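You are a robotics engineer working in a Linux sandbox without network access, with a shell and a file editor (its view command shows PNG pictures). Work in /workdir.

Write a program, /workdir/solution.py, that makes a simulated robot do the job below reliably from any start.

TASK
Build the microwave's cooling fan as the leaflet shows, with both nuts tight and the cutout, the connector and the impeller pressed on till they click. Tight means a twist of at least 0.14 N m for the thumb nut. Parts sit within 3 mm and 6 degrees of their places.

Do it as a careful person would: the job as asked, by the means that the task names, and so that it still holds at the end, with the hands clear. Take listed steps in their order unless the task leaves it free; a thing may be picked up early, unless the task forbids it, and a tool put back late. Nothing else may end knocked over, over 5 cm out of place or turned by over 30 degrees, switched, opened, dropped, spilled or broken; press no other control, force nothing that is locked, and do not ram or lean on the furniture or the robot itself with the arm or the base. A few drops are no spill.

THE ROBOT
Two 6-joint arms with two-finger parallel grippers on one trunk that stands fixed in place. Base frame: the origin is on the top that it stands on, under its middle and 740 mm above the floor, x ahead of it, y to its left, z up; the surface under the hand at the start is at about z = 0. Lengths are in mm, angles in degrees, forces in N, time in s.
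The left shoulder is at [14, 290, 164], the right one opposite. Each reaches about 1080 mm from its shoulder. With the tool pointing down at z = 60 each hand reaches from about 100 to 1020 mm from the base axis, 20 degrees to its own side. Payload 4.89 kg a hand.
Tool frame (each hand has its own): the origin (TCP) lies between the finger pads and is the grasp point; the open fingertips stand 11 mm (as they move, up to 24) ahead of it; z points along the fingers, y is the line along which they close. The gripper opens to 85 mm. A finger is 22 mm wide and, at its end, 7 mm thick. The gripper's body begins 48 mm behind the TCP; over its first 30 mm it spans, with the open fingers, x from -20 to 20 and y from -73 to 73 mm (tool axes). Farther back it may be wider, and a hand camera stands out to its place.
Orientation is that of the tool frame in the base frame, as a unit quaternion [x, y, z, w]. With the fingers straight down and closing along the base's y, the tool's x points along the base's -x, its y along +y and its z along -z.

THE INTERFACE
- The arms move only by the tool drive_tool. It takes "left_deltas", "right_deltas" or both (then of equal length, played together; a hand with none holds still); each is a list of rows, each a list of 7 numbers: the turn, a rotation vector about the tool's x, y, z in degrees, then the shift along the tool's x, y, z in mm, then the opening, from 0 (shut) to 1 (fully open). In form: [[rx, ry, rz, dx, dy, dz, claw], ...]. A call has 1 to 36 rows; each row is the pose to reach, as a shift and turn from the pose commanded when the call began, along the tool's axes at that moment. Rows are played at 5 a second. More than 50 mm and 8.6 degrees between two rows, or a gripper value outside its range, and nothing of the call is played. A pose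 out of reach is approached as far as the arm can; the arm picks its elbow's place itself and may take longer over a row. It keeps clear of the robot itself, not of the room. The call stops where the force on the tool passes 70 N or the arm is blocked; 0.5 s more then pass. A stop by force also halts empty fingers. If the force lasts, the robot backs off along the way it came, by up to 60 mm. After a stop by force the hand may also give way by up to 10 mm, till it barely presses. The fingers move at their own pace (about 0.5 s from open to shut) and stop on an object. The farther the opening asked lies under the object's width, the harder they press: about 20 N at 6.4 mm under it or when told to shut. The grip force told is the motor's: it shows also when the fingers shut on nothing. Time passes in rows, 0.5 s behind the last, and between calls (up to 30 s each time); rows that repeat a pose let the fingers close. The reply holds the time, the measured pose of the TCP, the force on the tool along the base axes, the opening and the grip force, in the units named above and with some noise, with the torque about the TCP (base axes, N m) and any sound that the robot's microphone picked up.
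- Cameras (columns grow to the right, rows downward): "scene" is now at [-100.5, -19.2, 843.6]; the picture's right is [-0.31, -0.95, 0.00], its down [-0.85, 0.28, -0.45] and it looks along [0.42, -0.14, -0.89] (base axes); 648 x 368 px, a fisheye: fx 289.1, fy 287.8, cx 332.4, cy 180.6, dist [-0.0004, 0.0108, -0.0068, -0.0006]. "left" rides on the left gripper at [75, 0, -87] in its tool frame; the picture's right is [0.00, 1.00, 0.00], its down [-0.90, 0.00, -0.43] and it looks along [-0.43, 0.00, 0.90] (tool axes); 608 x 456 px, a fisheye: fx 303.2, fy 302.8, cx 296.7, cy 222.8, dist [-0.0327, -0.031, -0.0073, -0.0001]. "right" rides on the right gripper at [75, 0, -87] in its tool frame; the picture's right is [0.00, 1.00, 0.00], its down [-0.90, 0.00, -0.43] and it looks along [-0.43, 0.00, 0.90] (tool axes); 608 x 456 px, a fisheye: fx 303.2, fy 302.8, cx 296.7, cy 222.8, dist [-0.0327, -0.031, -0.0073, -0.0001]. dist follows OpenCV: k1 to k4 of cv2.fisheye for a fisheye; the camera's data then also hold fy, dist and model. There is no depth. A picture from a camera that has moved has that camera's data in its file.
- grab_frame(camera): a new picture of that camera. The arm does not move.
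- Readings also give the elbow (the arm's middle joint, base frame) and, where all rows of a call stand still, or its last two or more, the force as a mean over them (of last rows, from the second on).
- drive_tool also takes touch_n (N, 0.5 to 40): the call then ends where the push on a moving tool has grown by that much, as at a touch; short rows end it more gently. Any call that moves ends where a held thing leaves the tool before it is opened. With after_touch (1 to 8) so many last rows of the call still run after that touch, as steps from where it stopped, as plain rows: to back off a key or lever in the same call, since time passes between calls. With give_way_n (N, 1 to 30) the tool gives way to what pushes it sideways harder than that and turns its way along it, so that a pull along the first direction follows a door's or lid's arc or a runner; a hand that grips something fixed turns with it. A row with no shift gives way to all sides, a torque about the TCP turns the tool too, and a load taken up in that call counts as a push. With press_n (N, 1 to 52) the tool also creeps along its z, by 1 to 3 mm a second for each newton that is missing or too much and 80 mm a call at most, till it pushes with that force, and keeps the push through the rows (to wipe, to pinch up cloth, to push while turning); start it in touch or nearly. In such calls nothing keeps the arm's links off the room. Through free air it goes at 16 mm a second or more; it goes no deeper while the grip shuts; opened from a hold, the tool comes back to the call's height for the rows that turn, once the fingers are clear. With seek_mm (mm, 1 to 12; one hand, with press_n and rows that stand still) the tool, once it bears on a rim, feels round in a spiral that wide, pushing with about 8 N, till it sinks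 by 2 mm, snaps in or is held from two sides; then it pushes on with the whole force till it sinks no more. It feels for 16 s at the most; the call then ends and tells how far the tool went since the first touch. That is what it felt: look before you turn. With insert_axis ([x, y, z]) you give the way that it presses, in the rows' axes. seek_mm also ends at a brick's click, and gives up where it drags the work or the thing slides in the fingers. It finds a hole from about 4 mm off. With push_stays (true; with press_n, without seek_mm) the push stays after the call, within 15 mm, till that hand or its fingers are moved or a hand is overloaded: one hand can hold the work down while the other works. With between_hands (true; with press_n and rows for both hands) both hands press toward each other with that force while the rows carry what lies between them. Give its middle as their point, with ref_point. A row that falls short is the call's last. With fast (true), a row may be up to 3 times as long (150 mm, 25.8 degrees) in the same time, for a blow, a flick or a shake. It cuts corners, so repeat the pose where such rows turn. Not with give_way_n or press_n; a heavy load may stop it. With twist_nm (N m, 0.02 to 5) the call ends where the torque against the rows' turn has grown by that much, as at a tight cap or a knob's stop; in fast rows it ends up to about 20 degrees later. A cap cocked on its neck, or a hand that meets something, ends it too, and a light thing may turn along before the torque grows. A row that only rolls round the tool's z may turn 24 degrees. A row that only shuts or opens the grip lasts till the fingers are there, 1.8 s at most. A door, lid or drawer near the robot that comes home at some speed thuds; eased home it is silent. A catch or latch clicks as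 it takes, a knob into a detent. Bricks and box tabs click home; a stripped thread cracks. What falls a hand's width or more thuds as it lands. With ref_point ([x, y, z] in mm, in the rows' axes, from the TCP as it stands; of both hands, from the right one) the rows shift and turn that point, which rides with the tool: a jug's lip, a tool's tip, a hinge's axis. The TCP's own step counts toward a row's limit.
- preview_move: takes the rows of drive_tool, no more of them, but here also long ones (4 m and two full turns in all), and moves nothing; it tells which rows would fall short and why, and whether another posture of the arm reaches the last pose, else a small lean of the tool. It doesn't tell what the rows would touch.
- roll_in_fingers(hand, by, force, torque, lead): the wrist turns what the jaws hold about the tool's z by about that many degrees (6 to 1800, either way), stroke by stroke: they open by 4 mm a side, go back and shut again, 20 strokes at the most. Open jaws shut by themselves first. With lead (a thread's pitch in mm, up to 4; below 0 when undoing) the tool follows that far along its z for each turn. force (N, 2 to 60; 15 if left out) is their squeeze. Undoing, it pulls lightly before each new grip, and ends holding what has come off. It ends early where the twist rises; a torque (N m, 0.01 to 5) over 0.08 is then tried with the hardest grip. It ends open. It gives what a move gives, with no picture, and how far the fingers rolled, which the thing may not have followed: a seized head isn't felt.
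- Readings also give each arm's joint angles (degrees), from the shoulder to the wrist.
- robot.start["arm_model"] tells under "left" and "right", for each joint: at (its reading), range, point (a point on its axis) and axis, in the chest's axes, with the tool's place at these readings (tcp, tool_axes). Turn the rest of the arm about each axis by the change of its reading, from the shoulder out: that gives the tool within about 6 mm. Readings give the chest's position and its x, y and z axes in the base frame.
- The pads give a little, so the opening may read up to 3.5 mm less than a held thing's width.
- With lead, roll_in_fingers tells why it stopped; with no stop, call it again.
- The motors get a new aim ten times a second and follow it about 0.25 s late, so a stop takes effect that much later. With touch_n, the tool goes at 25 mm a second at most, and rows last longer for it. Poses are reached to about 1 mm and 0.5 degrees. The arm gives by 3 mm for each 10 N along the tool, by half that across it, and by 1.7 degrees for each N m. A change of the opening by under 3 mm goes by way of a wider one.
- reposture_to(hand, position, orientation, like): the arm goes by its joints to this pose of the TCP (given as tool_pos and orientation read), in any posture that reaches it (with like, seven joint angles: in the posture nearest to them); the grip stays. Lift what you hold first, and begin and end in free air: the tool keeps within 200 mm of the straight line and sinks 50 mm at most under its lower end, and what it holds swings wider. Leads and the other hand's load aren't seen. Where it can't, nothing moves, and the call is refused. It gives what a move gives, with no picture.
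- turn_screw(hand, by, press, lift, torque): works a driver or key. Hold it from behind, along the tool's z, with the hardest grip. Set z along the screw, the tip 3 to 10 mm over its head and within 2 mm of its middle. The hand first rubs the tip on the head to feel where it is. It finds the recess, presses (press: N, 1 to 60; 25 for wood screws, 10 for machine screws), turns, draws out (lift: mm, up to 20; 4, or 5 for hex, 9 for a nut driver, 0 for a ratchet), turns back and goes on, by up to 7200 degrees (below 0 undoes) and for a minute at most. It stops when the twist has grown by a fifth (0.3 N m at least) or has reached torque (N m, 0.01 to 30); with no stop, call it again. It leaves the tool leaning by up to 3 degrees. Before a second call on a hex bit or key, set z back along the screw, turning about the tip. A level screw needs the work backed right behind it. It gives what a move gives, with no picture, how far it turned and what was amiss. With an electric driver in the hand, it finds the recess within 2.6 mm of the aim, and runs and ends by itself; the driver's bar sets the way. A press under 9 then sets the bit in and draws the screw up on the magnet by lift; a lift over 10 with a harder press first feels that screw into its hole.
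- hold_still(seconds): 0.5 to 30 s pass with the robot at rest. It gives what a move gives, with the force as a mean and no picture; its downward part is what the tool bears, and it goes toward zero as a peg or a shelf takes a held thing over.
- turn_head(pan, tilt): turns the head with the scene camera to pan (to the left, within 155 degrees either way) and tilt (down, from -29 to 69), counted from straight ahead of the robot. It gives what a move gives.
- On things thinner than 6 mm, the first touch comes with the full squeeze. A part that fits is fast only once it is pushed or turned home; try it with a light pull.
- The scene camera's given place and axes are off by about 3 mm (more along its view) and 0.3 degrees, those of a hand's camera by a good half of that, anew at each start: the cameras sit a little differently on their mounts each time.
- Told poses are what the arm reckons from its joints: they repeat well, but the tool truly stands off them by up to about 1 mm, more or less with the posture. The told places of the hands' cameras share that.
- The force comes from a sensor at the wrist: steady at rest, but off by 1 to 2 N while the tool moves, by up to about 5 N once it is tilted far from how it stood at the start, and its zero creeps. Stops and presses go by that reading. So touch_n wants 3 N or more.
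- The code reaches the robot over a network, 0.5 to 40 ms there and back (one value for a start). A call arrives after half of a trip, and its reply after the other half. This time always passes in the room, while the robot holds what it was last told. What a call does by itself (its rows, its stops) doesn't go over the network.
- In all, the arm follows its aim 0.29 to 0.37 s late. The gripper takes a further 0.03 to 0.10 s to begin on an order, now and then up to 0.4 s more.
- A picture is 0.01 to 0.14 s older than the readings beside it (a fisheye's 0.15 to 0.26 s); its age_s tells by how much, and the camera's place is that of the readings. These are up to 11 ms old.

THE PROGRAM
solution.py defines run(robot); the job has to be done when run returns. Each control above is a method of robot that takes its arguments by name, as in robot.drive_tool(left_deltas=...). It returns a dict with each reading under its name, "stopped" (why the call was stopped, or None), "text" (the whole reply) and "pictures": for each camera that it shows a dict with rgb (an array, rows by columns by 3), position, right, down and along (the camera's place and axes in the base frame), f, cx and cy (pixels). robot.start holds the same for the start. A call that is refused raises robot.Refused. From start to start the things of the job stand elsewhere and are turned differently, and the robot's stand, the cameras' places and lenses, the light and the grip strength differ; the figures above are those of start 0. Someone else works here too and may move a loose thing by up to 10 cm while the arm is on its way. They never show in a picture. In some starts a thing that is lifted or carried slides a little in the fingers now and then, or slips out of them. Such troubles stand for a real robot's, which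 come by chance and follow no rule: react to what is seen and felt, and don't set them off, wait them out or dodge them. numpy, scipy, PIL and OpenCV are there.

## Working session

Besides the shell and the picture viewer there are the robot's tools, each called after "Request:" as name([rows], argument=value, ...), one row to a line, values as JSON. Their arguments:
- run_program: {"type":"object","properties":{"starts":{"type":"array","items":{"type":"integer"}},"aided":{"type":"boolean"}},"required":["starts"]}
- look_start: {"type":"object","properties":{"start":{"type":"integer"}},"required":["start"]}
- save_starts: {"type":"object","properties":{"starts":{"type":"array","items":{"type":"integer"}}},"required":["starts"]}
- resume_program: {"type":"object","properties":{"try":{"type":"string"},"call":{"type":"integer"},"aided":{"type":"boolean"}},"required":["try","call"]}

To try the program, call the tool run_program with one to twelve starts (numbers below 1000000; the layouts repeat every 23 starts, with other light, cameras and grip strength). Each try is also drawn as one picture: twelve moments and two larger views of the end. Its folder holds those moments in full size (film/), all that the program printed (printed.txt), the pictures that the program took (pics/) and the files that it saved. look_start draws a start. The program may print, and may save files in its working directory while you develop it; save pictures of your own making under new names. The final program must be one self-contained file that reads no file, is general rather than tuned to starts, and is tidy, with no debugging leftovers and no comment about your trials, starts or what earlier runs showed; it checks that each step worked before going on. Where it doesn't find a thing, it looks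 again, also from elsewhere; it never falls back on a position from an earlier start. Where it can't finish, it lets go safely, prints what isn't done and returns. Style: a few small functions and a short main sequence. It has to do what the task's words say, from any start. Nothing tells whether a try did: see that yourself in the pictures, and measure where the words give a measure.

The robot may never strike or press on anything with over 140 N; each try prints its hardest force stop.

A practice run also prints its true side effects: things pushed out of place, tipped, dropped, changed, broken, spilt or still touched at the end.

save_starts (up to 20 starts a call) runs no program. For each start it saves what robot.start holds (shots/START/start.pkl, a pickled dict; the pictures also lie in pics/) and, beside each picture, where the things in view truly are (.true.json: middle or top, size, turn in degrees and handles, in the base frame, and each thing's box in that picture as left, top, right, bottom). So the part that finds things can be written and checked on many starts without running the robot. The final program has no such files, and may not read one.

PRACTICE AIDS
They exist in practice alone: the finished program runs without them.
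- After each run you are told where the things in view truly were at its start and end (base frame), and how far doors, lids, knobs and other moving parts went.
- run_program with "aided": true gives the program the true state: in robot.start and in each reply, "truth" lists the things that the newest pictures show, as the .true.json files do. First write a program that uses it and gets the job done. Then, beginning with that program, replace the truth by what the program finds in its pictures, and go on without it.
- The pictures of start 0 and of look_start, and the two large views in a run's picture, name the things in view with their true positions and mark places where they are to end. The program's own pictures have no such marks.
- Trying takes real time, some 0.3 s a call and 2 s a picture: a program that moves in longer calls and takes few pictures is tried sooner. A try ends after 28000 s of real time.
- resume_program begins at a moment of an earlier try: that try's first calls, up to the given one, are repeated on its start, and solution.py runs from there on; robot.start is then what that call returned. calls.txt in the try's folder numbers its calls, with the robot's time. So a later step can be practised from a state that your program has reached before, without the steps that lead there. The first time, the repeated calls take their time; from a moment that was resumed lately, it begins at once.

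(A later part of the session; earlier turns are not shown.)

```bash
cd /workdir && cat src/h_work.py
```

```text
# ---------------------------------------------------------------- taking a part


def choose(bench, parts, seats, exact):
    """The best plan for taking one of the parts to one of the seats that an arm can follow, if there is any."""
    relief, refused = bench.relief(), []
    for clutter in (True, False):
        options = [plan for part in parts for room in [bench.relief(part, clutter, seats[0])]
                   for hand in bench.hands for plan in plans(hand, part, seats, room, exact)]
        for plan in sorted(options, key=lambda plan: plan.cost):
            if len(refused) < 20 and not any(alike(plan, other) for other in refused):
                bench.use(plan.hand).aim = plan.opening
                if feasible(plan, relief):
                    return plan
                refused.append(plan)
    return None


def inspect(bench, plan):
    """Looks at the part twice on the way to it and corrects its pose; returns how that has changed."""
    hand, part, relief = plan.hand, plan.part, bench.relief()
    views = [hand.look_from(T, relief) for T in lookouts(plan, relief)]
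    seen = recognise(bench, part.kind, part.T, views)
    far, near = (share_met(seen.kind.shape, seen.T, view) for view in views)
    if near < 0.25 or part.doubtful and max(far, near) < 0.48 and part.T[2, 3] < PLATE:
        bench.loose.remove(part)
        if part.doubtful:
            bench.decoys.append(part.middle)
        raise Moved(part, "is not where it was")
    if seen.kind is not part.kind:
        part.kind, part.T = seen.kind, seen.T
        raise Trouble(f"a {part.kind.name} lies otherwise than it seemed")
    T = min((seen.T @ spin for spin in part.kind.spins), key=lambda new: norm(turn_of(inv(new) @ part.T)))
    change, part.T = T @ inv(part.T), T
    return change


def shut_on(plan, pick):
    """Shuts the fingers on the part; tells whether they hold it. They reach farther as they shut,
    so over a wide span the hand begins lower and rises by stages."""
    hand, width = plan.hand, plan.grip.width
    stages = range(plan.grip.span, int(width) + 15, -12)
    for opening in [*stages, 0]:
        if stages:
            hand.move(pick @ pose((0, 0, fingertip(width) - fingertip(opening or width))), step=5, touch_n=6)
        hand.grip(opening)
    if plan.grip.rough:
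        return width / 2 < hand.opening < plan.opening - 3
    return -min(2.3, width / 2) < hand.opening - width < 2.3


def grab(bench, plan, pick):
    """Goes down over the part, shuts the fingers on it and lifts it a little."""
    hand, part, near = plan.hand, plan.part, pick @ pose((0, 0, -25))
    hand.move(shifted(near, *(max(hand.tool[2, 3] - near[2, 3], 0) * hand.up(near))))
    hand.drive(through([hand.tool, near, pick], 5), touch_n=6)
    blocked = norm(hand.tool[:3, 3] - pick[:3, 3]) > 2.5
    if blocked or not shut_on(plan, pick):
        hand.grip(plan.opening)
        hand.move(near, step=8)
        hand.failed += [pick] * (2 if blocked else 1)
        raise Trouble(f"the fingers did not get hold of a {part.kind.name}")
    off = pose((inv(hand.tool) @ pick)[:3, 3] * (1, 0, 1))
    hand.load, hand.origin = Part(part.kind, off @ inv(plan.hold), width=max(plan.grip.width, hand.opening)), pick
    bench.loose.remove(part)
    hand.move(shifted(hand.tool, *(15 * hand.up(hand.tool))), step=8)
    hand.check_load()


def take(bench, parts, seats, exact):
    """Picks up one of the parts so that it can go on one of the seats; returns the plan, or None if there is none."""
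    for _ in range(3):
        plan = choose(bench, parts, seats, exact)
        if plan is None:
            return None
        pick = inspect(bench, plan) @ plan.pick
        if norm(turn_of(inv(plan.pick) @ pick)) < 12 and bench.relief(plan.part, False).room([pick], plan.opening)[0]:
            grab(bench, plan, pick)
            return plan
    raise Trouble(f"no sure grasp was found for a {parts[0].kind.name}")


# ---------------------------------------------------------------- moving a part aside


def lower(hand, seat, below=3):
    """Lets the load down till it touches; returns how high it then stands over its seat."""
    if hand.move(shifted(seat, z=-below) @ inv(hand.load.T), step=4, touch_n=5):
        hand.press(4)
    hand.check_load()
    return height(hand, seat)


def height(hand, seat):
    return (inv(seat) @ hand.tool @ hand.load.T)[2, 3]


def set_down(bench, hand, seats=()):
    """Sets the load down on one of the seats, on a free spot, or else where it came from, as is best for a part on
    a lead. A part that had fallen, or that its lead may tip, is then looked at anew."""
    load, relief, origin = hand.load, bench.relief(), hand.origin @ hand.load.T
    groups = seats, [origin] * (load.kind is connector), *bench.free_seats(Part(load.kind, hand.tool @ load.T))
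    places = ([seat @ spin for seat in group for spin in load.kind.spins] for group in groups)
    options = (seat for group in places for *_, seat in rated(hand, group, inv(load.T), load.width + 7, relief)[:6])
    seat = next((T for T in options if hand.can_reach(hand.route(hand.tool, T @ inv(load.T), relief))), origin)
    hand.carry(shifted(seat, z=15) @ inv(load.T), relief)
    lower(hand, seat, 10)
    hand.let_go(load.width)
    if load.kind is load.kind.upright and load.kind is not connector:
        bench.loose.append(Part(load.kind, seat, moved=True))
    else:
        bench.find_again(Part(load.kind, seat))


def move_aside(bench, part):
    """Moves the part to a free spot; tells whether that could be done."""
    for seats in bench.free_seats(part):
        plan = take(bench, [part], seats, exact=False)
        if plan:
            set_down(bench, plan.hand, [plan.seat])
            return True
    return False


def gap_between(part, cloud):
    return KDTree(cloud[:, :2]).query(part.cloud[:, :2])[0].min()


def make_way(bench, part):
    """Frees a part that cannot go straight to its seat: moves it aside, or else a neighbour."""
    near = [other for other in bench.loose if not other.moved and gap_between(other, part.cloud) < 50]
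    near.sort(key=lambda other: (other.kind is connector and other is not part, norm(other.middle - part.middle)))
    if not any(move_aside(bench, other) for other in near):
        bench.loose.remove(part)
        for hand in bench.hands:
            hand.failed.clear()
        raise Lost(part, "cannot be reached")


def clear_base(bench):
    """Moves aside whatever lies where the fan is to stand."""
    for part in [part for part in bench.loose if gap_between(part, apply(bench.base, STATOR.cloud)) < 16]:
        make_way(bench, part)


def search(bench, kind, round_):
    """Looks over the whole table for a missing part; if it stays missing, also under the large ones."""
    bench.take_stock(bench.survey())
    if not bench.parts(kind):
        bench.upset.add(kind)
        bench.search_base(kind)
    lids = bench.parts(stator) + bench.parts(impeller)
    if lids and not bench.parts(kind):
        lid = lids[round_ % len(lids)]
        place = lid.middle
        if move_aside(bench, lid):
            bench.search_near(place)


# ---------------------------------------------------------------- fitting a part

NUT_OPEN, NUT_SHUT = 27, 16.5  # the fingers' openings between the strokes and during them
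PITCH = 0.8


def fit_load(hand, view, slide, turn=None):
    """Fits the load to the view as if it had slid down by so much, and perhaps turned between the fingertips;
    returns how likely that is, the share of edges met, and the pose."""
    shape, spin = hand.load.kind.shape, bool(hand.load.kind.period)
    pivot = inv(hand.load.T) @ pose((0, 0, fingertip(hand.opening) - 4))
    start = shifted(hand.tool @ hand.load.T @ pivot @ pose(turn=turn) @ inv(pivot), z=-slide)
    if turn:
        T, share = fit(shape, start, [view], (1.5, 1, 1.5, 3, 4, 4 * spin), (9, 6, 4, 3, 2, 1.5, 1.5), pivot=pivot)
        return share - 0.1 - 0.002 * norm(turn), share, T
    T, share = fit(shape, start, [view], (1.5, 1, 0.1, 0.5, 1, 2 * spin), pivot=pivot)
    sideways = (inv(start @ pivot) @ T @ pivot)[0, 3]
    return share - 0.04 * sideways ** 2 - 0.12 * bool(slide), share, T


def sight(bench, hand, with_load):
    """Measures the base in a picture, and the load too if asked; returns the pose of the base."""
    view, load, before = hand.look(), hand.load, hand.tool @ hand.load.T
    slides = range(0, 11 if hand.opening > 0.6 * load.width else 37, 2)
    fits = [fit_load(hand, view, slide) for slide in slides]
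    if load.kind.shape.size > 60 and max(fits, key=lambda entry: entry[0])[1] < 0.52:
        turns = [(0, tilt, 0) for tilt in range(-48, 49, 12)] + [(8, 0, 0), (-8, 0, 0)]
        fits += [fit_load(hand, view, slide, turn) for slide in (0, 5) for turn in turns]
    _, share, T = max(fits, key=lambda entry: entry[0])
    if with_load and share > 0.3:
        load.T = inv(hand.tool) @ T
        if tilt_of(inv(before) @ T) > 12:
            raise Trouble(f"the {load.kind.name} has turned in the fingers")
    covers = [(part.kind.shape, part.T) for part in bench.built + [Part(load.kind, T)] if part.kind.large]
    return fit(BASE, hand.base, [view], (1, 1, 0, 0, 0, 0.3), (3, 2, 1.5), covers)[0]


def bring(hand, T, relief):
    """Brings the load to the pose T. The connector comes in level from beyond the coil, trailing its lead."""
    goal, beyond = (T @ pose((x, 0, 0)) @ inv(hand.load.T) for x in (0, 55))
    if hand.load.kind is connector and relief.room([beyond], hand.opening)[0]:
        hand.carry(beyond, relief)
        hand.move(goal, step=10, touch_n=8)
    else:
        hand.carry(goal, relief)


def feel_in(hand, step, goal):
    """Lets the load down on its seat, feeling for the way in; tells whether it is home."""
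    above = min(height(hand, goal) - 6, step.entry + 4)
    for _ in range(2):
        hand.move(shifted(goal, z=above) @ inv(hand.load.T), touch_n=8)
    lower(hand, goal)
    for force, options in ((7, {}), (15 if step.clicks else 7, {"seek_mm": 4})):
        if height(hand, goal) > 2.5 and not hand.clicked:
            hand.press(force, **options)
            hand.check_load()
    for force in (15, 22, 26) if step.clicks else ():
        if height(hand, goal) < 2.5 and not hand.clicked:
            hand.press(force)
    return hand.clicked if step.clicks else height(hand, goal) < 2.5


def insert(bench, hand, step, seat):
    """Puts the load on its seat (given in the base's frame). Where it does not go on as it is seen, the hand goes by
    how it was grasped."""
    grasped, hand.clicked = hand.load.T, False
    for go in range(4):
        hand.load.T = grasped
        if go == 0 or step.kind is connector:
            bring(hand, shifted(hand.base @ seat, z=step.entry + 12), bench.relief())
        if feel_in(hand, step, sight(bench, hand, with_load=go != 1) @ seat):
            return
        hand.move(shifted(hand.tool, z=12), step=5)
    raise Trouble(f"{step.name} does not go on")


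def roll_to(hand, roll, opening, **options):
    """Rolls the tool about its own axis to this roll of the wrist; tells whether it got there."""
    turn = hand.stance(hand.tool)[3] - roll
    count = int(abs(turn) / 23.5) + 1
    poses = [hand.tool @ pose(yaw=turn * k / count) for k in range(count + 1)]
    return hand.drive([hand.tool, *poses], opening, **options)


def twist(hand, torque, by):
    """Tightens the nut, with the fingers turned clear of the shaft; tells whether the torque was reached."""
    roll = wrap(yaw_of(hand.base) + 125 - hand.stance(hand.tool)[0] - 40, 180) + 40
    roll_to(hand, roll, NUT_OPEN)
    reply = hand.note(hand.robot.roll_in_fingers(hand=hand.name, by=by, force=30, torque=torque))
    return "torque" in str(reply["stopped"])


def tighten(hand):
    """Runs the nut down its stud, stroke by stroke, and tightens it."""
    axis, turned = hand.tool @ hand.load.T, 0
    heading, level = hand.stance(hand.tool)[0], hand.tool[2, 3]
    for _ in range(16):
        start = hand.stance(hand.tool)[3]
        free = roll_to(hand, -150, NUT_SHUT, twist_nm=0.07)
        hand.check_load()
        turned += start - hand.stance(hand.tool)[3]
        if not free and turned > 1400 and (twist(hand, 0.17, 70) or twist(hand, 0.17, 70)):
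            twist(hand, 0.22, 40)
            return
        roll_to(hand, 150, NUT_OPEN)
        hand.move(pose((*axis[:2, 3], level - min(PITCH * turned / 360, 5)), heading + 150) @ DOWN)
    loose = Part(nut, axis)
    hand.let_go(hand.load.width)
    raise Lost(loose, "does not get tight")


def confirm(bench, hand, part, least=0.46):
    """Tells whether a picture shows the part on its seat; if not, the hand looks from two more sides."""
    covers = [(other.kind.shape, other.T) for other in bench.built if other is not part]
    for roll in (None, 50, -50):
        if roll:
            hand.aim = 85
            T = pose(part.middle + (0, 0, 40), hand.stance(hand.tool)[0] + roll) @ DOWN
            hand.travel(hand.above(T, bench.relief()), bench.relief())
        if fit(part.kind.shape, part.T, [hand.look()], (1.5, 1.5, 0, 0, 0, 1), (4, 3, 2, 1.5), covers)[1] > least:
            return True
    return False


# ---------------------------------------------------------------- the leaflet's steps

# Each step: its name, the part, its seat in the base's frame, the height over the seat at which the part
# meets its guide, and whether it is pressed on till it clicks.
Step = collections.namedtuple("Step", "name kind seat entry clicks", defaults=[False])
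STEPS = [Step("the lower bridge", bridge, (0, 0, 20), 63),
         Step("the lower bush", bush, (0, 0, 23), 5),
         Step("the lower left spacer", spacer, (0, 30, 28), 55),
         Step("the lower right spacer", spacer, (0, -30, 28), 55),
         Step("the stator", stator, (0, 0, 40), 43),
         Step("the rotor", rotor, (0, 0, 22), 18),
         Step("the upper left spacer", spacer, (0, 30, 56), 27),
         Step("the upper right spacer", spacer, (0, -30, 56), 27),
         Step("the upper bridge", bridge, (0, 0, 68), 30),
         Step("the upper bush", bush, (0, 0, 71), 27),
         Step("the left thumb nut", nut, (0, 30, 81), 2),
         Step("the right thumb nut", nut, (0, -30, 81), 2),
         Step("the connector", connector, (41, -11.5, 64), 4, clicks=True),
         Step("the cutout", cutout, (41, 11.5, 64), 4, clicks=True),
         Step("the impeller", impeller, (0, 0, 86), 12, clicks=True),
         Step("the shroud", shroud, (0, 0, 20), 100)]


def attempt(bench, step, round_):
    """One go at a step, or at what has to be done first; tells whether the step is now done."""
    clear_base(bench)
    parts = bench.parts(step.kind)
    if not parts:
        return search(bench, step.kind, round_)
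    plan = take(bench, parts, [bench.base @ pose(step.seat)], exact=True)
    if plan is None:
        return make_way(bench, parts[round_ % len(parts)])
    hand, seat = plan.hand, inv(bench.base) @ plan.seat
    insert(bench, hand, step, seat)
    if step.kind is nut:
        tighten(hand)
    hand.let_go(plan.grip.width)
    part = Part(step.kind, shifted(hand.base @ seat, z=-5 * (step.kind is nut)))
    bench.built.append(part)
    if not (step.clicks or confirm(bench, hand, part)):
        bench.built.remove(part)
        if bench.find_again(part):
            raise Trouble(f"{step.name} has come off")
        bench.built.append(part)
    return True


def landed(bench, step, part):
    """Tells whether a dropped part has come down on its seat. If it has yet to be made fast, it counts as loose."""
    seats = [bench.base @ pose(step.seat) @ spin for spin in step.kind.spins]
    seated = Part(step.kind, min(seats, key=lambda seat: norm(turn_of(inv(seat) @ part.T))))
    if part.kind is not step.kind or norm((seated.T - part.T)[:2, 3]) > 25:
        return False
    hand = min(bench.hands, key=lambda hand: norm(hand.tool[:2, 3] - seated.T[:2, 3]))
    unfinished = step.clicks or step.kind is nut
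    if unfinished:
        seated.T = shifted(seated.T, z=step.entry / 2)
    found = confirm(bench, hand, seated, least=0.55 if step.kind is bush else 0.46)
    (bench.loose if unfinished else bench.built).extend([seated] * found)
    return found


def recover(bench, step, trouble, count):
    """Frees the hands and looks for a part that went astray; tells whether the step is thereby done."""
    print(f"{trouble}; trying again")
    for hand in bench.hands:
        if hand.load:
            set_down(bench, hand)
    if count > 2 or not isinstance(trouble, Moved):
        bench.upset.add(step.kind)
    if count % 4 == 0:
        bench.take_stock(bench.survey())
    if isinstance(trouble, Moved):
        bench.search_near(trouble.part.middle)
    elif isinstance(trouble, Lost):
        found = bench.find_again(trouble.part)
        if all(part.score < 1.42 for part in found) and landed(bench, step, trouble.part):
            bench.loose = [part for part in bench.loose if part not in found]
            return step.kind is not nut and not step.clicks
    return False


def assemble(bench, step):
    """Goes at a step till it is done; raises the last trouble if it cannot be."""
    trouble, count = None, 0
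    for round_ in range(14):
        try:
            if trouble and recover(bench, step, trouble, count):
                return
            trouble = None
            if attempt(bench, step, round_):
                return
        except Trouble as new:
            trouble, count = new, count + 1
    raise trouble or Trouble(f"no {step.kind.name} could be taken")


def withdraw(bench):
    """Sets down what is still held and takes the hands clear."""
    for hand in bench.hands:
        with contextlib.suppress(Trouble, hand.robot.Refused):
            if hand.load:
                set_down(bench, hand)
        with contextlib.suppress(Trouble, hand.robot.Refused):
            bench.park(hand)


def run(robot):
    bench, steps = Bench(robot), list(STEPS)
    try:
        bench.get_ready()
        while steps:
            assemble(bench, steps[0])
            print(f"{steps.pop(0).name} is on")
    except (Trouble, robot.Refused) as trouble:
        print(f"Stopped: {trouble}. Not done: {', '.join(step.name for step in steps)}.")
    withdraw(bench)
```

```bash
cd /workdir && cat src/a_geom.py src/e_hand.py src/f_plan.py
```

```text
"""Builds the microwave's cooling fan with two arms, guided by the hand cameras and by touch."""
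import collections
import contextlib
import functools
import itertools

import cv2
import numpy as np
from scipy import ndimage
from scipy.spatial import KDTree
from scipy.spatial.transform import Rotation

# ---------------------------------------------------------------- poses (4 x 4 matrices, mm and degrees)


def pose(at=(0, 0, 0), yaw=0.0, turn=None):
    """The pose at a point, turned about z by yaw, or by the rotation vector turn."""
    T = np.eye(4)
    T[:3, :3] = cv2.Rodrigues(np.radians((0, 0, yaw) if turn is None else turn))[0]
    T[:3, 3] = at
    return T


DOWN = pose(turn=(0, 180, 0))
inv = np.linalg.inv
norm = np.linalg.norm


def apply(T, points):
    return np.asarray(points, float) @ T[:3, :3].T + T[:3, 3]


def shifted(T, x=0.0, y=0.0, z=0.0):
    return pose((x, y, z)) @ T


def turn_of(T):
    return Rotation.from_matrix(T[:3, :3]).as_rotvec(degrees=True)


def yaw_of(T):
    return np.degrees(np.arctan2(-T[0, 1], T[1, 1]))


def bearing(way):
    return np.degrees(np.arctan2(way[1], way[0]))


def tilt_of(T):
    return np.degrees(np.arccos(np.clip(T[2, 2], -1, 1)))


def wrap(angle, period=360):
    return (angle + period / 2) % period - period / 2


def unit(angle):
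    return np.stack([np.cos(np.radians(angle)), np.sin(np.radians(angle)), 0 * np.asarray(angle)], -1)


# ---------------------------------------------------------------- room to move

BODY = [(-42, 42, -42, 42, -190, -80), (40, 100, -28, 28, -120, -66), (-60, 60, -60, 60, -305, -180)]
MARGINS = (1, 2, 4, 8, 14)


def skin(box, step):
    """Points all over the faces of a box."""
    grid = np.stack(np.meshgrid(*(np.linspace(a, b, int((b - a) / step) + 2) for a, b in zip(box[::2], box[1::2]))), -1)
    return grid[((grid == box[::2]) | (grid == box[1::2])).any(-1)]


@functools.lru_cache(None)
def hand_points(opening):
    """Points on the fingertips, and on the rest of the hand, in the tool frame."""
    boxes = gripper_boxes(opening)
    return (np.vstack([skin(box, 3.5) for box in boxes[:4]]),
            np.vstack([skin(box, 8) for box in boxes[4:]] + [skin(box, 14) for box in BODY]))


def placed(poses, points):
    """The points at each of the poses."""
    poses = np.array(poses)
    return points @ poses[:, :3, :3].transpose(0, 2, 1) + poses[:, None, :3, 3]


class Relief:
    """The heights of what stands on the table, in cells of 1 mm, grown sideways by each of the margins."""

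    def __init__(self, points):
        heights = np.zeros((TABLE[1] - TABLE[0], TABLE[3] - TABLE[2]), np.int16)
        self.last = np.array(heights.shape) - 1
        np.maximum.at(heights, self.cells(points), points[:, 2].round().astype(np.int16))
        self.grown = {}
        for margin, more in zip(MARGINS, np.diff(MARGINS, prepend=0)):
            disc = cv2.getStructuringElement(cv2.MORPH_ELLIPSE, (2 * more + 1,) * 2)
            heights = self.grown[margin] = cv2.dilate(heights, disc)

    def cells(self, points):
        return tuple(np.rint(points[..., k] - TABLE[2 * k]).astype(int).clip(0, self.last[k]) for k in (0, 1))

    def depth(self, points, margin, floor=0):
        """How deep the points lie under the relief at the worst."""
        return (np.maximum(self.grown[margin][self.cells(points)], floor) - points[..., 2]).max(-1)

    def room(self, tools, opening):
        """For each tool pose: the widest margin that the hand keeps there, or 0 if it does not fit."""
        tips, rest = (placed(tools, points) for points in hand_points(round(opening)))
        return np.max([margin * ((self.depth(tips, margin) < -0.4) & (self.depth(rest, wider) < -4))
                       for margin, wider in zip(MARGINS, (4, 8, 14, 14))], 0)


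# ---------------------------------------------------------------- the hands

OFFSET = 133.3  # how far the wrist stands to the side of the plane in which an arm folds
WRIST = (0, 0, -242)  # the wrist's centre in the tool frame
SHOULDER = np.array([(x, y, 160 - np.sqrt(62 ** 2 - x * x)) for x in range(-60, 61, 8) for y in range(80, 205, 8)])
FOREARM = np.array([(x, y, -np.sqrt(50 ** 2 - x * x)) for x in range(-48, 49, 16) for y in range(-50, 190, 16)])


class Trouble(Exception):
    """A step did not work out."""


class Lost(Trouble):
    """A part is no longer where it was thought to be."""

    def __init__(self, part, what):
        super().__init__(f"a {part.kind.name} {what}")
        self.part = part


class Moved(Lost):
    """A part has gone from its place without having been touched."""


def line(A, B, step=42.0):
    """Poses from A to B along a straight line, no farther apart than a row may be."""
    shift, turn = B[:3, 3] - A[:3, 3], turn_of(inv(A) @ B)
    count = int(max(norm(shift) / step, norm(turn) / 8.2)) + 1
    return [shifted(A @ pose(turn=turn * k / count), *(shift * k / count)) for k in range(1, count + 1)]


def through(poses, step=48.0):
    return [T for A, B in zip(poses, poses[1:]) for T in line(A, B, step)]


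def thinned(poses, count):
    return poses[::-1][::(len(poses) - 1) // count + 1][::-1]


class Hand:
    """One arm with its gripper and its camera. It knows where it finds the base, the pose of its load in the
    tool frame, the tool's pose when that was picked up (origin), and the poses at which a grasp has failed."""

    def __init__(self, robot, name):
        self.robot, self.name = robot, name
        self.side = 1 if name == "left" else -1
        self.foot = np.array(robot.start["arm_model"][name]["point"][0][:2])
        self.home = self.tool_at([35 * self.side, 560, 640, 0, 0, 0, 0])
        self.mount = np.eye(4)
        self.base = self.load = self.origin = None
        self.clicked, self.failed = False, []
        self.note(robot.start)
        self.aim = self.opening

    def note(self, reply):
        turn = Rotation.from_quat(reply[self.name + "_orientation"]).as_rotvec(degrees=True)
        self.tool = pose(reply[self.name + "_tool_pos"], turn=turn)
        self.opening = reply[self.name + "_opening"]
        self.clicked |= any(sound in str(reply.get("heard")) for sound in ("snap", "click"))
        return reply

    def rows(self, poses):
        deltas = [inv(self.tool) @ T for T in poses]
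        claw = np.clip(self.aim / 85, 0, 1)
        return np.array([[*turn_of(D), *D[:3, 3], claw] for D in deltas])

    def drive(self, poses, opening=None, **options):
        """Plays the poses; tells whether the hand got through them all."""
        self.aim = self.aim if opening is None else opening
        for k in range(0, len(poses), 36):
            rows = self.rows(poses[k:k + 36]).tolist()
            reply = self.note(self.robot.drive_tool(**{self.name + "_deltas": rows}, **options))
            if reply["stopped"] or "out of reach" in reply["text"]:
                return False
        return True

    def move(self, goal, step=42.0, **options):
        return self.drive(line(self.tool, goal, step), **options)

    def grip(self, opening):
        self.drive([self.tool] * 2, opening)

    def press(self, force, **options):
        """Pushes straight down, however the tool leans."""
        self.drive([self.tool] * 3, press_n=force, insert_axis=(-self.tool[2, :3]).tolist(), **options)

    def can_reach(self, poses):
        rows = self.rows(thinned(poses, 36))
        for last, turn in zip(rows[:, :3], rows[1:, :3]):
            if norm(turn - last) > 180:
                turn *= 1 - 360 / norm(turn)
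        return "every row is in reach" in self.robot.preview_move(**{self.name + "_deltas": rows.tolist()})["text"]

    def look(self):
        self.note(self.robot.hold_still(seconds=0.5))
        return View(self.robot.grab_frame(camera=self.name)["pictures"][self.name], self.mount, self.tool, self.opening)

    def stance(self, T):
        """A tool pose as the arm's heading, the wrist's reach and height, its roll, and the tool's lean."""
        x, y, z = apply(T, WRIST) - (*self.foot, 0)
        reach = np.sqrt(max(x * x + y * y - OFFSET ** 2, 1))
        heading = np.degrees(np.arctan2(y, x) + self.side * np.arctan2(OFFSET, reach))
        heading = wrap(heading - 30 * self.side) + 30 * self.side
        yaw = yaw_of(T)
        return np.array([heading, reach, z, wrap(yaw - heading), *turn_of(pose(yaw=-yaw) @ T @ DOWN)])

    def tool_at(self, stance):
        heading, reach, z, roll, *lean = stance
        wrist = (*self.foot, z) + reach * unit(heading) + OFFSET * unit(heading - 90 * self.side)
        return pose(wrist, heading + roll) @ pose(turn=lean) @ DOWN @ inv(pose(WRIST))

    def sweep(self, A, B):
        """Poses from A to B that swing round the arm's foot and keep the wrist off its stops."""
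        a, b = self.stance(A), self.stance(B)
        fine = [self.tool_at(a + f * (b - a)) for f in np.linspace(0, 1, 9)]
        steps = [inv(P) @ Q for P, Q in zip(fine, fine[1:])]
        count = int(8 * max(max(norm(D[:3, 3]) / 40, norm(turn_of(D)) / 7.8) for D in steps)) + 1
        return [self.tool_at(a + k / count * (b - a)) for k in range(count + 1)]

    def shoulder_clears(self, heading, relief):
        """Whether the shoulder's housing passes over everything as the arm turns to this heading."""
        turns = [pose((*self.foot, 0), yaw) for yaw in np.linspace(0, heading, 6)]
        return relief.depth(placed(turns, SHOULDER * (1, -self.side, 1)), 4).max() < 0

    def forearm(self, T):
        """Points under the wrist's housing and the forearm's end."""
        heading = self.stance(T)[0]
        link = np.cross(unit(heading + 90), T[:3, 2])
        return apply(pose(apply(T, WRIST) + 100 * link / norm(link), heading), FOREARM * (1, self.side, 1))

    def gap(self, T):
        """How far the fingertips, fully open, would stand from the axis of the arm's foot."""
        return norm(apply(T, [(0, 47, 5), (0, -47, 5)])[:, :2] - self.foot, axis=1).min()

    def up(self, T):
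        """The way to rise by 1 mm: straight up, but back along the tool where the arm's foot is near."""
        return np.r_[T[:2, 2] / T[2, 2] * np.clip((170 - self.gap(T)) / 30, 0, 1), 1]

    def raised(self, poses, relief, floor=20):
        """The poses, raised till the hand and its load pass well over everything."""
        load = [self.load.cloud] if self.load else []
        points = np.vstack([*hand_points(round(self.aim)), *hand_points(round(self.opening)), *load])
        for _ in range(2):
            cloud = np.hstack([placed(poses, points), [self.forearm(T) for T in poses]])
            lifts = (relief.depth(cloud, 14, floor) + 18).clip(0)
            poses = [shifted(T, *(lift * self.up(T))) for T, lift in zip(poses, ndimage.maximum_filter1d(lifts, 3))]
        return poses

    def above(self, T, relief):
        return self.raised([T], relief)[0]

    def route(self, start, goal, relief):
        """Poses that rise from the start, swing over the goal and sink to it. An empty hand goes high on a long way."""
        floor = 105 if norm(goal[:2, 3] - start[:2, 3]) > 80 and not self.load else 20
        return through([start, *self.raised(self.sweep(start, goal), relief, floor), goal])

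    def travel(self, goal, relief):
        """Goes over everything to the goal; the fingers change their opening only once they are clear."""
        aim = self.aim
        if not self.load and abs(aim - self.opening) > 4:
            self.move(self.above(self.tool, relief), opening=self.opening)
        self.aim = aim
        arrived = self.drive(self.route(self.tool, goal, relief))
        self.check_load()
        if not arrived:
            raise Trouble(f"the {self.name} arm did not get through")

    def carry(self, goal, relief):
        """Takes the load over the goal and lets it down to there, gently."""
        self.travel(self.above(goal, relief), relief)
        self.move(goal, step=5, touch_n=8)
        self.check_load()

    def look_from(self, goal, relief):
        self.travel(self.above(goal, relief), relief)
        return self.look()

    def failures(self, tool):
        """How often a grasp has failed at about this pose."""
        offsets = [inv(T) @ tool for T in self.failed]
        return sum(norm(D[:3, 3]) < 8 and min(abs(D[1, 1]), D[2, 2]) > 0.94 for D in offsets)

    def check_load(self):
        if self.load and self.opening < 1.2:
            lost, self.load = Part(self.load.kind, self.tool @ self.load.T), None
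            self.move(shifted(self.tool, *(35 * self.up(self.tool))), step=10)
            raise Lost(lost, "has slipped from the fingers")

    def let_go(self, width):
        """Opens the fingers a little wider than this and draws them up."""
        self.grip(min(width + 7, 85))
        self.load = None
        self.drive(line(self.tool, shifted(self.tool, z=20), 7))


# ---------------------------------------------------------------- choosing a grasp

Plan = collections.namedtuple("Plan", "cost hand part grip hold opening pick seat")


def grasp(grip, lean):
    """The tool's pose in the part's frame. A leaning finger takes the part with its lower corner."""
    aside = 9 * np.clip(lean / 20, -1, 1)
    lift = (11 - abs(aside)) * abs(np.sin(np.radians(lean)))
    return (shifted(pose(grip.point, grip.yaw), z=lift) @ pose(turn=(0, lean, 0)) @ pose((-aside, 0, 0))
            @ DOWN @ pose((0, 0, -fingertip(grip.width))))


def strain(hand, tool):
    """What it costs the arm to stand at this pose; infinite if it cannot."""
    _, reach, _, roll, *lean = hand.stance(tool)
    gap = hand.gap(tool)
    cramped = gap < 106 or norm(tool[:2, 3] - hand.foot * (1, -1)) < 320
    if cramped or tool[2, 2] > -0.45 or not 200 < reach < 800 or abs(roll) > 160:
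        return np.inf
    stretch = max(reach - 450, 0) / 50 + max(250 - reach, 0) / 10
    return abs(roll) / 100 + norm(lean) / 5 + stretch + max(130 - gap, 0) / 2


def rated(hand, places, hold, opening, relief):
    """Those of a part's poses at which the hand can hold it so, the best first: cost, the wrist's turn, pose."""
    places = [(cost, hand.stance(T @ hold), T) for T in places if (cost := strain(hand, T @ hold)) < np.inf]
    rooms = relief.room([T @ hold for *_, T in places], opening) if places else []
    good = [(cost + 16 / room, stance[0] + stance[3], T) for room, (cost, stance, T) in zip(rooms, places)
            if room and hand.shoulder_clears(stance[0], relief) and relief.depth(hand.forearm(T @ hold), 14) < -8]
    return sorted(good, key=lambda entry: entry[0])


def plans(hand, part, seats, relief, exact):
    """Ways for the hand to take the part and to set it on one of the seats, as far as the relief leaves room."""
    found, kind = [], part.kind
    standing = not kind.period and tilt_of(part.T) < 1
    place = pose(part.T[:3, 3], bearing(part.T[:2, 3] - hand.foot)) if standing else part.T
    ends = [seat @ spin for seat in seats for spin in kind.spins]
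    for grip, lean in [(grip, lean) for grip in kind.grips for lean in grip.leans]:
        if exact and (grip.rough or abs(lean) > kind.lean):
            continue
        hold, turned = grasp(grip, lean), [place @ spin @ pose(yaw=grip.turn) for spin in kind.spins]
        openings = [min((grip.span or grip.width) + spare, 85) for spare in (13, 6)]
        picks = [(price + extra + 15 * failures, roll, T @ hold, opening) for opening, extra in zip(openings, (0, 6))
                 for price, roll, T in rated(hand, turned, hold, opening, relief)
                 if (failures := hand.failures(T @ hold)) < 2]
        puts = rated(hand, ends, hold, grip.width + 7, relief) if picks else []
        for price, roll, pick, opening in picks if puts else []:
            more, seat = min(((more + abs(end - roll) / 90, T) for more, end, T in puts), key=lambda pair: pair[0])
            found.append(Plan(grip.cost + price + more, hand, part, grip, hold, opening, pick, seat))
    return found


def alike(a, b):
    """Whether two plans take the same part in much the same way."""
    turn = inv(a.pick) @ b.pick
    return a.hand is b.hand and a.part is b.part and turn[2, 2] > 0.985 and turn[0, 0] > 0.7


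def lookouts(plan, relief):
    """Two poses on the way to a part from which the hand's camera sees it."""
    turn = np.copysign(60, plan.hand.stance(plan.pick)[3])
    return [plan.hand.above(plan.pick @ back, relief) for back in (pose((0, 0, -60), turn), pose((0, 0, -25)))]


def feasible(plan, relief):
    """Whether the arm can follow the plan, with some reach to spare."""
    hand, (far, near) = plan.hand, lookouts(plan, relief)
    inward = (*hand.foot, 0) - plan.pick[:3, 3] * (1, 1, 0)
    spare = shifted(plan.pick, *(4 * inward / norm(inward) - (0, 0, 2)))
    there, back = hand.route(hand.tool, far, relief), hand.route(plan.pick, plan.seat @ plan.hold, relief)
    return hand.can_reach(thinned(there, 16) + [near, plan.pick, spare] + thinned(back, 16))
```

```bash
cd /workdir && cat src/g_bench.py src/d_find.py
```

```text
# ---------------------------------------------------------------- what is known of the table

# Places from which the left hand surveys the table (x, y, z, yaw); the right hand's are their mirror images.
SURVEYS = [[(390, 690, 280, 150), (330, 590, 280, 100), (420, 400, 260, 0),
            (420, 110, 260, 0), (220, 110, 260, 10), (270, 240, 260, 100)],
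           [(385, 690, 300, 120), (330, 600, 300, 20), (400, 300, 260, 90),
            (400, 40, 260, 90), (210, 70, 260, 90), (290, 280, 260, -20)]]


def window_round(point, reach):
    return np.repeat(point[:2], 2) + (-reach, reach, -reach, reach)


class Bench:
    """The hands, the base and the leaflet, the loose and the built parts, and whatever else lies about."""

    def __init__(self, robot):
        self.hands = [Hand(robot, "left"), Hand(robot, "right")]
        self.surveys = itertools.cycle(SURVEYS)
        self.base = self.leaflet = self.covered = None
        self.loose, self.built, self.fixed, self.clutter = [], [], [], []
        self.decoys = []  # places at which something has been mistaken for a part
        self.upset = set()  # the kinds of which a part may have fallen over

    def relief(self, without=None, clutter=True, axis=None):
        """What the hand has to keep clear of, but for one part, and for a stud or shaft that runs along the axis."""
        parts = [part.cloud for part in self.loose + self.built if part is not without]
        points = np.vstack([np.zeros((1, 3)), *self.fixed, *parts, *self.clutter * clutter])
        return Relief(points if axis is None else points[norm(points[:, :2] - axis[:2, 3], axis=1) > 4])

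    def levels(self, T):
        """The heights on which a small part at about this pose can lie."""
        beyond = max(abs(apply(inv(self.base), T[:3, 3])[:2] - (-6, 0)) - (81, 85))
        return [MAT, REST] * int(beyond > -8) + [PLATE] * int(beyond < 12)

    def nearer(self, point):
        """The hand on the side of this point."""
        return self.hands[int(point[1] < 0)]

    def park(self, hand):
        if norm(hand.tool[:3, 3] - hand.home[:3, 3]) > 20:
            hand.travel(hand.home, self.relief())

    def use(self, hand):
        """Gets the other arm out of this hand's way."""
        self.park(self.hands[hand is self.hands[0]])
        return hand

    def views_from(self, hand, poses):
        self.use(hand).aim, relief = 85, self.relief()
        return [hand.look_from(T, relief) for T in poses]

    def survey(self):
        """Each hand's views of its half of the table, from other places than the last time."""
        places = next(self.surveys)
        return [self.views_from(hand, [pose((x, y * hand.side, z), yaw * hand.side) @ DOWN for x, y, z, yaw in places])
                for hand in self.hands]

    def round_base(self, hand):
        """Views of the base from four sides."""
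        x, y, _ = self.base[:3, 3]
        heading = hand.stance(pose((x, y, 0)) @ DOWN)[0]
        return self.views_from(hand, [pose((x, y, z), heading + roll) @ DOWN
                                      for roll, z in ((135, 165), (45, 185), (-45, 165), (-135, 185))])

    def calibrate(self, hand):
        """Learns where this hand finds the base, and how its camera sits."""
        hand.base, correction, share = fit_mount(self.base, self.round_base(hand))
        hand.mount = hand.mount @ correction
        return share > 0.55

    def get_ready(self):
        """Finds the base, the leaflet and the parts."""
        for _ in range(3):
            rounds = self.survey()
            (self.base, share), self.leaflet = find_fixture(sum(rounds, [])), find_leaflet(sum(rounds, []))
            self.fixed = [apply(self.base, FIXTURE.cloud), apply(self.leaflet, LEAFLET.cloud)]
            if share > 0.3 and all(self.calibrate(hand) for hand in self.hands[::-1]):
                self.base = self.hands[0].base
                self.fixed[0] = apply(self.base, FIXTURE.cloud)
                return self.take_stock(rounds)
        raise Trouble("the base was not found")

    def chart(self, views, window=TABLE):
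        """A map of these views, without the things that are known to stand there."""
        chart = Map(views, window)
        behind, aside, _ = np.moveaxis(apply(inv(self.leaflet), chart.grid), -1, 0)
        on_mat = (abs(chart.grid - (310, self.base[1, 3], 0)) < (310, 630, 1)).all(-1)
        chart.allowed = on_mat & ((behind < 0) | (abs(aside) > 225))
        for cloud in [self.fixed[1]] + [thing.cloud for thing in POSTS + self.built + self.loose]:
            chart.hide(cloud)
        return chart

    def parts(self, kind):
        return [part for part in self.loose if part.kind.upright is kind]

    def missing(self):
        known = collections.Counter(part.kind.upright for part in self.loose + self.built)
        return {kind: kind.count - known[kind] for kind in KINDS}

    def take_stock(self, rounds):
        """Finds all loose parts anew in the views of a survey."""
        for hand, views in zip(self.hands, rounds):
            for view in views:
                view.camera = view.told @ hand.mount
        self.loose = []
        chart = self.chart(sum(rounds, []))
        self.covered = chart.patches(THING, 0)
        self.loose = identify(self, chart)
        self.clutter = [chart.patches(THING, 5), chart.patches(WOOD, 11)]

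    def search_near(self, point):
        """Looks round this point for the parts that are missing."""
        hand = self.nearer(point)
        heading, reach, *_ = hand.stance(pose(point) @ DOWN)
        poses = [hand.tool_at([heading, np.clip(reach, 260, 420), 480, roll, 0, 0, 0]) for roll in (70, 0, -70)]
        chart = self.chart(self.views_from(hand, poses), window_round(point, 230))
        self.loose += identify(self, chart)

    def search_base(self, kind):
        """Looks for a part that has dropped on the base."""
        middle = self.base[:3, 3]
        chart = self.chart(self.round_base(self.nearer(middle)), window_round(middle, 110))
        chart.allowed = (abs(apply(inv(self.base), chart.grid) - (-6, 0, 0)) < (80, 84, 1)).all(-1)
        chart.hide(apply(self.base, np.vstack([BASE.points, FITTINGS])))
        solid = KDTree(np.vstack([apply(self.base, FITTINGS)] + [part.cloud for part in self.built + self.loose]))
        found = [part for part in candidates(self, kind, chart, 1, on_base=True)
                 if part.score > 1 and part.middle[2] > PLATE and solid.query(part.cloud)[0].mean() > 6]
        self.loose += distinct(found)[:1]
        if self.missing()[kind] < 0:
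            self.loose.remove(min(self.parts(kind), key=lambda part: part.score))

    def find_again(self, part):
        """Looks for a part that may have fallen; returns the parts of its kind that are newly found."""
        kind, known = part.kind.upright, list(self.loose)
        self.upset.add(kind)
        if self.missing()[kind]:
            self.search_near(part.middle)
            unsure = all(other.doubtful for other in self.parts(kind) if other not in known)
            if unsure and norm(part.middle - self.base[:3, 3]) < 260:
                self.search_base(kind)
        return [other for other in self.parts(kind) if other not in known]

    def free_seats(self, part):
        """Sets of poses in which the part could be put on bare mat, well within reach and not far from where it is:
        upright, or if it has fallen and cannot be righted at once, turned so that it can be from there."""
        spots = np.mgrid[220:461:20, -360:361:20, :1].reshape(3, -1).T
        taken = np.vstack([self.covered, *self.fixed] + [other.cloud for other in self.loose])
        gaps = KDTree(taken[:, :2]).query(spots[:, :2])[0] - part.kind.shape.size / 2
        reaches = {hand: norm(spots[:, :2] - hand.foot, axis=1) for hand in self.hands}
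        awkward = (335 - np.minimum(*reaches.values())).clip(0) + (reaches[self.nearer(self.base[:3, 3])] - 760).clip(0)
        costs = 10 * (55 - gaps).clip(0) + 5 * awkward + norm(spots - part.middle, axis=1)
        spot, kind = spots[costs.argmin()], part.kind
        if kind is kind.upright and tilt_of(part.T) < 45:
            return [[pose(spot, yaw) @ kind.put for yaw in range(0, kind.period or 1, 30)]]
        facing = pose(spot, bearing(spot[:2] - self.nearer(spot).foot))
        yaws = range(0, kind.period or 1, 30) if kind is kind.upright else range(0, 360, 30)
        return [[pose(spot, yaw) @ kind.put for yaw in yaws], [facing @ kind.rests[-1]]]


# ---------------------------------------------------------------- finding things by their colours

CELL, BORDER = 2.5, 100  # the size of a map's cells, and how many empty ones lie round it
MAT, REST, PLATE = 0, 10, 20  # the heights on which a part may lie
TABLE = (-20, 700, -860, 720)  # from and to in x, and in y


class Map:
    """The colours that several views show at the points of a grid over the table, level by level."""

    def __init__(self, views, window=TABLE):
        self.views, self.masks = views, [cv2.erode(view.free, np.ones((13, 13))) for view in views]
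        x, y = np.mgrid[window[0]:window[1]:CELL, window[2]:window[3]:CELL]
        self.grid, self.allowed, self.levels = np.dstack([x, y, 0 * x]), np.ones(x.shape, bool), {}

    def hide(self, cloud):
        """Leaves out the pixels that this cloud covers."""
        for view, mask in zip(self.views, self.masks):
            spots = np.zeros_like(mask)
            pixels = view.pixels(cloud).astype(int)
            pixels = pixels[((pixels >= 0) & (pixels < mask.shape[::-1])).all(1)]
            spots[pixels[:, 1], pixels[:, 0]] = 1
            size = int(2400 / np.percentile(norm(cloud - view.camera[:3, 3], axis=1), 20)) | 1
            mask[cv2.dilate(spots, np.ones((size, size))) > 0] = 0
        self.levels = {}

    def level(self, z):
        """Each colour at this height, as a mean over the views that look down on it."""
        z = max(6 * round(z / 6), 6)
        if z not in self.levels:
            total, weights = np.zeros((*self.allowed.shape, 7), np.float32), np.full((*self.allowed.shape, 1), 1e-3)
            for view, mask in zip(self.views, self.masks):
                x, y, height = view.camera[:3, 3] - (0, 0, z)
                distance = np.sqrt((self.grid[:, :1, 0] - x) ** 2 + (self.grid[:1, :, 1] - y) ** 2 + height ** 2)
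                steep = height / distance - 0.5
                for box in ndimage.find_objects((steep > 0) * 1):
                    pixels = view.pixels(self.grid[box] + (0, 0, z))
                    weight = read(mask, pixels, cv2.INTER_NEAREST) * (steep[box].clip(0) * 500 / height) ** 2
                    total[box] += read(view.colours, pixels) * weight[..., None].astype(np.float32)
                    weights[box] += weight[..., None]
            colours = np.moveaxis(total / weights, 2, 0).astype(np.uint8)
            self.levels[z] = np.pad(colours, ((0, 0), (BORDER, BORDER), (BORDER, BORDER)))
        return self.levels[z]

    def mean(self, points, weights):
        """For each cell: the weighted colours at the points, shifted to that cell, on average."""
        (rows, columns), sums = self.allowed.shape, np.zeros((len(weights), *self.allowed.shape), np.uint16)
        for (x, y, z), (total, colour) in itertools.product(points, list(zip(sums, weights))):
            i, j = BORDER + round(x / CELL), BORDER + round(y / CELL)
            total += self.level(z)[colour, i:i + rows, j:j + columns]
        full = 255 * max(len(points), 1)
        return sum(total * np.float32(weight / full) for total, weight in zip(sums, weights.values()))

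    def search(self, cloud, weights, around, yaws, count, red=np.zeros((0, 3))):
        """The best places and yaws for a cloud with these colours within it and around it, as (score, pose)."""
        inside, outside = marks(cloud)
        terms = (inside, weights), (red, {RED: 1}), (outside, around)
        best, turn, found = np.full(self.allowed.shape, -9.0), np.zeros(self.allowed.shape), []
        for yaw in yaws:
            score = sum(self.mean(apply(pose(yaw=yaw), points), wanted) for points, wanted in terms)
            better = self.allowed & (score > best)
            best[better], turn[better] = score[better], yaw
        for _ in range(count):
            cell = np.unravel_index(best.argmax(), best.shape)
            found.append((best[cell], pose(self.grid[cell], turn[cell])))
            best[norm(self.grid - self.grid[cell], axis=2) < 15] = -9
        return found

    def patches(self, colour, height):
        """Points at this height over all cells of this colour."""
        return self.grid[self.mean([(0, 0, 6)], {colour: 1}) > 0.6] + (0, 0, height)


def spread_out(points, count):
    """So many of the points, each as far as may be from the others."""
    picked, gaps = [points[norm(points - points.mean(0), axis=1).argmax()]], np.inf
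    while len(picked) < count:
        gaps = np.minimum(gaps, norm(points - picked[-1], axis=1))
        picked.append(points[gaps.argmax()])
    return np.array(picked)


def marks(cloud):
    """Some points a little within the cloud, and some a little beside it."""
    tree, flat = KDTree(cloud), KDTree(cloud[:, :2])
    inside = np.array([cloud[near].mean(0) for near in tree.query_ball_point(spread_out(cloud, 32), 8)])
    around = np.vstack([inside + 14 * unit(angle) for angle in range(0, 360, 30)])
    return inside, spread_out(around[flat.query(around[:, :2])[0] > 7], 32)


def nearest(views, T, count=3):
    """The views that show the pose best."""
    seeing = [view for view in views if view.sees(view.pixels(T[None, :3, 3]))[0]]
    return sorted(seeing, key=lambda view: norm(view.camera[:3, 3] - T[:3, 3]))[:count]


def bare(kind, T, views):
    """How far the views show a greener or lighter shade than the part's where the stub of its lead should be."""
    if not len(kind.stub):
        return 0.0
    points, signs = np.vstack([apply(T, kind.shape.middle) + (0, 0, 7), apply(T, kind.stub)]), []
    for view in views:
        pixels = view.pixels(points)
        shades = np.log(read(view.image, pixels) + 8)
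        red, green, blue = (shades[1:] - shades[0]).T
        signs.append(np.maximum(ramp(2 * green - red - blue, 0.1, 0.25), ramp(green, 0.6, 0.9)) * view.sees(pixels[1:]))
    return np.max(signs, 0).mean()


def settle(kind, T, views):
    """Fits a part that lies close to the pose T to the views; returns the pose and the share of edges met."""
    shape = kind.shape
    if kind.large or tilt_of(T) > 45:
        return max((fit(shape, T, views, (4, 4, 4, 5, 5, 5), (*wide, 4, 3, 2, 1.5, 1.5), pivot=pose(shape.middle))
                    for wide in ((), (12, 9, 6))), key=lambda pair: pair[1])
    T, share = fit(shape, T, views, (3, 3, 0, 0, 0, 10 * bool(kind.period)), (4, 3, 2, 1.5))
    return T, share - 0.003 * min(T[2, 3], PLATE) - 0.25 * bare(kind, T, views[:2])


def best_fit(kind, T, views, levels):
    """Finds a part within some mm of the pose T, however it is turned, and on one of the levels if it is small;
    returns the pose and the share of edges met."""
    views, shape = nearest(views, T), kind.shape
    if not views:
        return T, 0.0
    middle = pose(apply(T, shape.middle))
    turns = [pose(yaw=yaw) for yaw in np.arange(0, kind.period or 1, kind.stride)]
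    poses = [middle @ turn @ inv(middle) @ T if kind.period == 360 else T @ turn for turn in turns]
    if tilt_of(T) > 45:
        poses = [middle @ pose(yaw=yaw) @ inv(middle) @ start
                 for start in poses[::3] for yaw in (-8, 0, 8, 172, 180, 188)]
    elif not kind.large:
        poses = [shifted(start, z=level - T[2, 3]) for start in poses for level in levels]
    starts = scan(shape, poses, views, 10, 30 if kind is not kind.upright else 8 if len(kind.stub) else 3)
    return max((settle(kind, start, views) for start in [T, *starts]), key=lambda pair: pair[1])


def propped(part, views):
    """The part as it would stand best if its lead kept it tilted."""
    shape, middle, parts = part.kind.shape, pose(part.middle), []
    for turn in [(0, 0, 0), *20 * unit(np.arange(0, 360, 60))]:
        T = middle @ pose(turn=turn) @ inv(middle) @ part.T
        T = shifted(T, z=part.T[2, 3] - apply(T, shape.points)[:, 2].min())
        T, share = fit(shape, T, views, (4, 4, 2, 10, 10, 10), (9, 6, 4, 3, 2, 1.5, 1.5), pivot=pose(shape.middle))
        afloat = abs(apply(T, shape.points)[:, 2].min() - part.T[2, 3])
        parts.append(Part(part.kind, T, share - 0.25 * bare(part.kind, T, views) - 0.02 * afloat - 0.08))
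    return max(parts, key=lambda part: part.score)


def recognise(bench, kind, T, views):
    """The part near the pose T; if one of its sort may have fallen, in whichever way it lies."""
    usual, upset = kind.upright, kind.upright in bench.upset
    parts = [Part(way, *best_fit(way, T, views, bench.levels(T))) for way in [usual, *usual.falls * upset]]
    if upset and len(usual.stub) and max(part.score for part in parts) > 0.25:
        parts += [propped(part, nearest(views, T, 2)) for part in parts]
    favour = 0.12 if len(usual.stub) else 0.03
    return max(parts, key=lambda part: part.score + 0.02 * (part.kind is kind) + favour * (part.kind is usual))


def candidates(bench, kind, chart, wanted, on_base=False):
    """Parts of this kind that the chart may show; the search ends once as many as are wanted are beyond doubt.
    On the base, a part shows by its edges rather than by its colour."""
    guesses, found, weights = [], [], ({EDGE: 2}, {EDGE: -1}) if on_base else (kind.colours, kind.around)
    for rest in [shifted(rest, z=PLATE * on_base) for rest in kind.rests]:
        period = kind.period if tilt_of(rest) < 45 else 360
        yaws = np.arange(0, period or 1, max(kind.stride, 6))
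        guesses += [(score, T @ rest) for score, T in
                    chart.search(apply(rest, kind.shape.cloud), *weights, yaws, wanted + 8, apply(rest, kind.red))]
    for score, T in sorted(guesses, key=lambda guess: -guess[0]):
        if score > 0.12 and sum(part.score > 1.4 for part in distinct(found)) < wanted:
            part = recognise(bench, kind, T, chart.views)
            part.score += min(score, 0.7) - 0.2 * any(norm(part.middle - decoy) < 30 for decoy in bench.decoys)
            found.append(part)
    return found


def distinct(parts):
    """The surest part at each place, the surest of all first."""
    kept = []
    for part in sorted(parts, key=lambda part: -part.score):
        if all(norm(other.middle - part.middle) > 13 for other in kept):
            kept.append(part)
    return kept


def identify(bench, chart):
    """Finds the missing parts in the chart: the large ones first, and then what the others hid."""
    found, wanted, small = [], bench.missing(), [cutout, nut, connector, bush, spacer]
    for kinds, least in (([impeller], 1), ([stator], 1.1), ([shroud], 0.85), ([bridge], 1.1), ([rotor], 1.1),
                         (small, 1.1), ([bridge, rotor, *small], 1)):
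        if shroud in kinds:
            chart.hide(bench.fixed[0])
        seen = [part for kind in kinds if wanted[kind] for part in candidates(bench, kind, chart, wanted[kind])]
        for part in distinct(seen):
            if part.score > least and wanted[part.kind.upright]:
                wanted[part.kind.upright] -= 1
                found.append(part)
                chart.hide(part.cloud)
    return found


def fit_base(T, views):
    """Finds the bolted base within some mm of the pose T; returns the pose and the share of edges met."""
    poses = [T @ pose((0, 0, z - T[2, 3]), yaw) for z in range(-12, 13, 4) for yaw in np.linspace(-3, 3, 5)]
    starts = scan(BASE, poses, views, 14)
    return max((fit(BASE, start, views, (3, 3, 3, 0, 0, 2), (4, 3, 2)) for start in starts), key=lambda pair: pair[1])


def fit_mount(T, views):
    """From views all round the base: its pose, the correction of the camera's mount, and the share of edges met."""
    seen, before = [fit_base(T, [view])[0] for view in views], views[0].camera
    T = pose(np.mean(seen, 0)[:3, 3] * (1, 1, 0), np.median([yaw_of(S) for S in seen]))
    shift = np.mean([(T - S)[:3, 3] @ view.camera[:3, :3] for S, view in zip(seen, views)], 0)
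    for view in views:
        view.camera = view.camera @ pose(shift)
    T, share = fit(BASE, T, views, (3, 3, 0, 0, 0, 1, 2, 2, 2, 0.25, 0.25, 0.25), (4, 3, 2, 2, 1.5, 1.5))
    return T, inv(before) @ views[0].camera, share


def find_fixture(views):
    """The pose of the bolted base, and the share of its edges met."""
    chart = Map(views, (120, 480, -420, 420))
    guesses = chart.search(FIXTURE.cloud[FIXTURE.cloud[:, 2] < 25], {GREY: 1, BLACK: 1}, BARE, np.arange(-42, 43, 3), 2)
    return max((fit_base(T, nearest(views, T)) for _, T in guesses), key=lambda pair: pair[1])


def find_leaflet(views):
    """The pose of the leaflet's lower edge, which lies beyond the base."""
    chart = Map(views)
    chart.allowed = abs(chart.grid[..., 0] - 510) < 100
    T = chart.search(LEAFLET.cloud[LEAFLET.cloud[:, 2] < 40], {THING: 1}, BARE, np.arange(-30, 31, 2), 1)[0][1]
    return scan(LEAFLET_EDGE, [T @ pose(yaw=yaw) for yaw in np.arange(-2, 2.1, 0.5)], views, 28, 1)[0]
```

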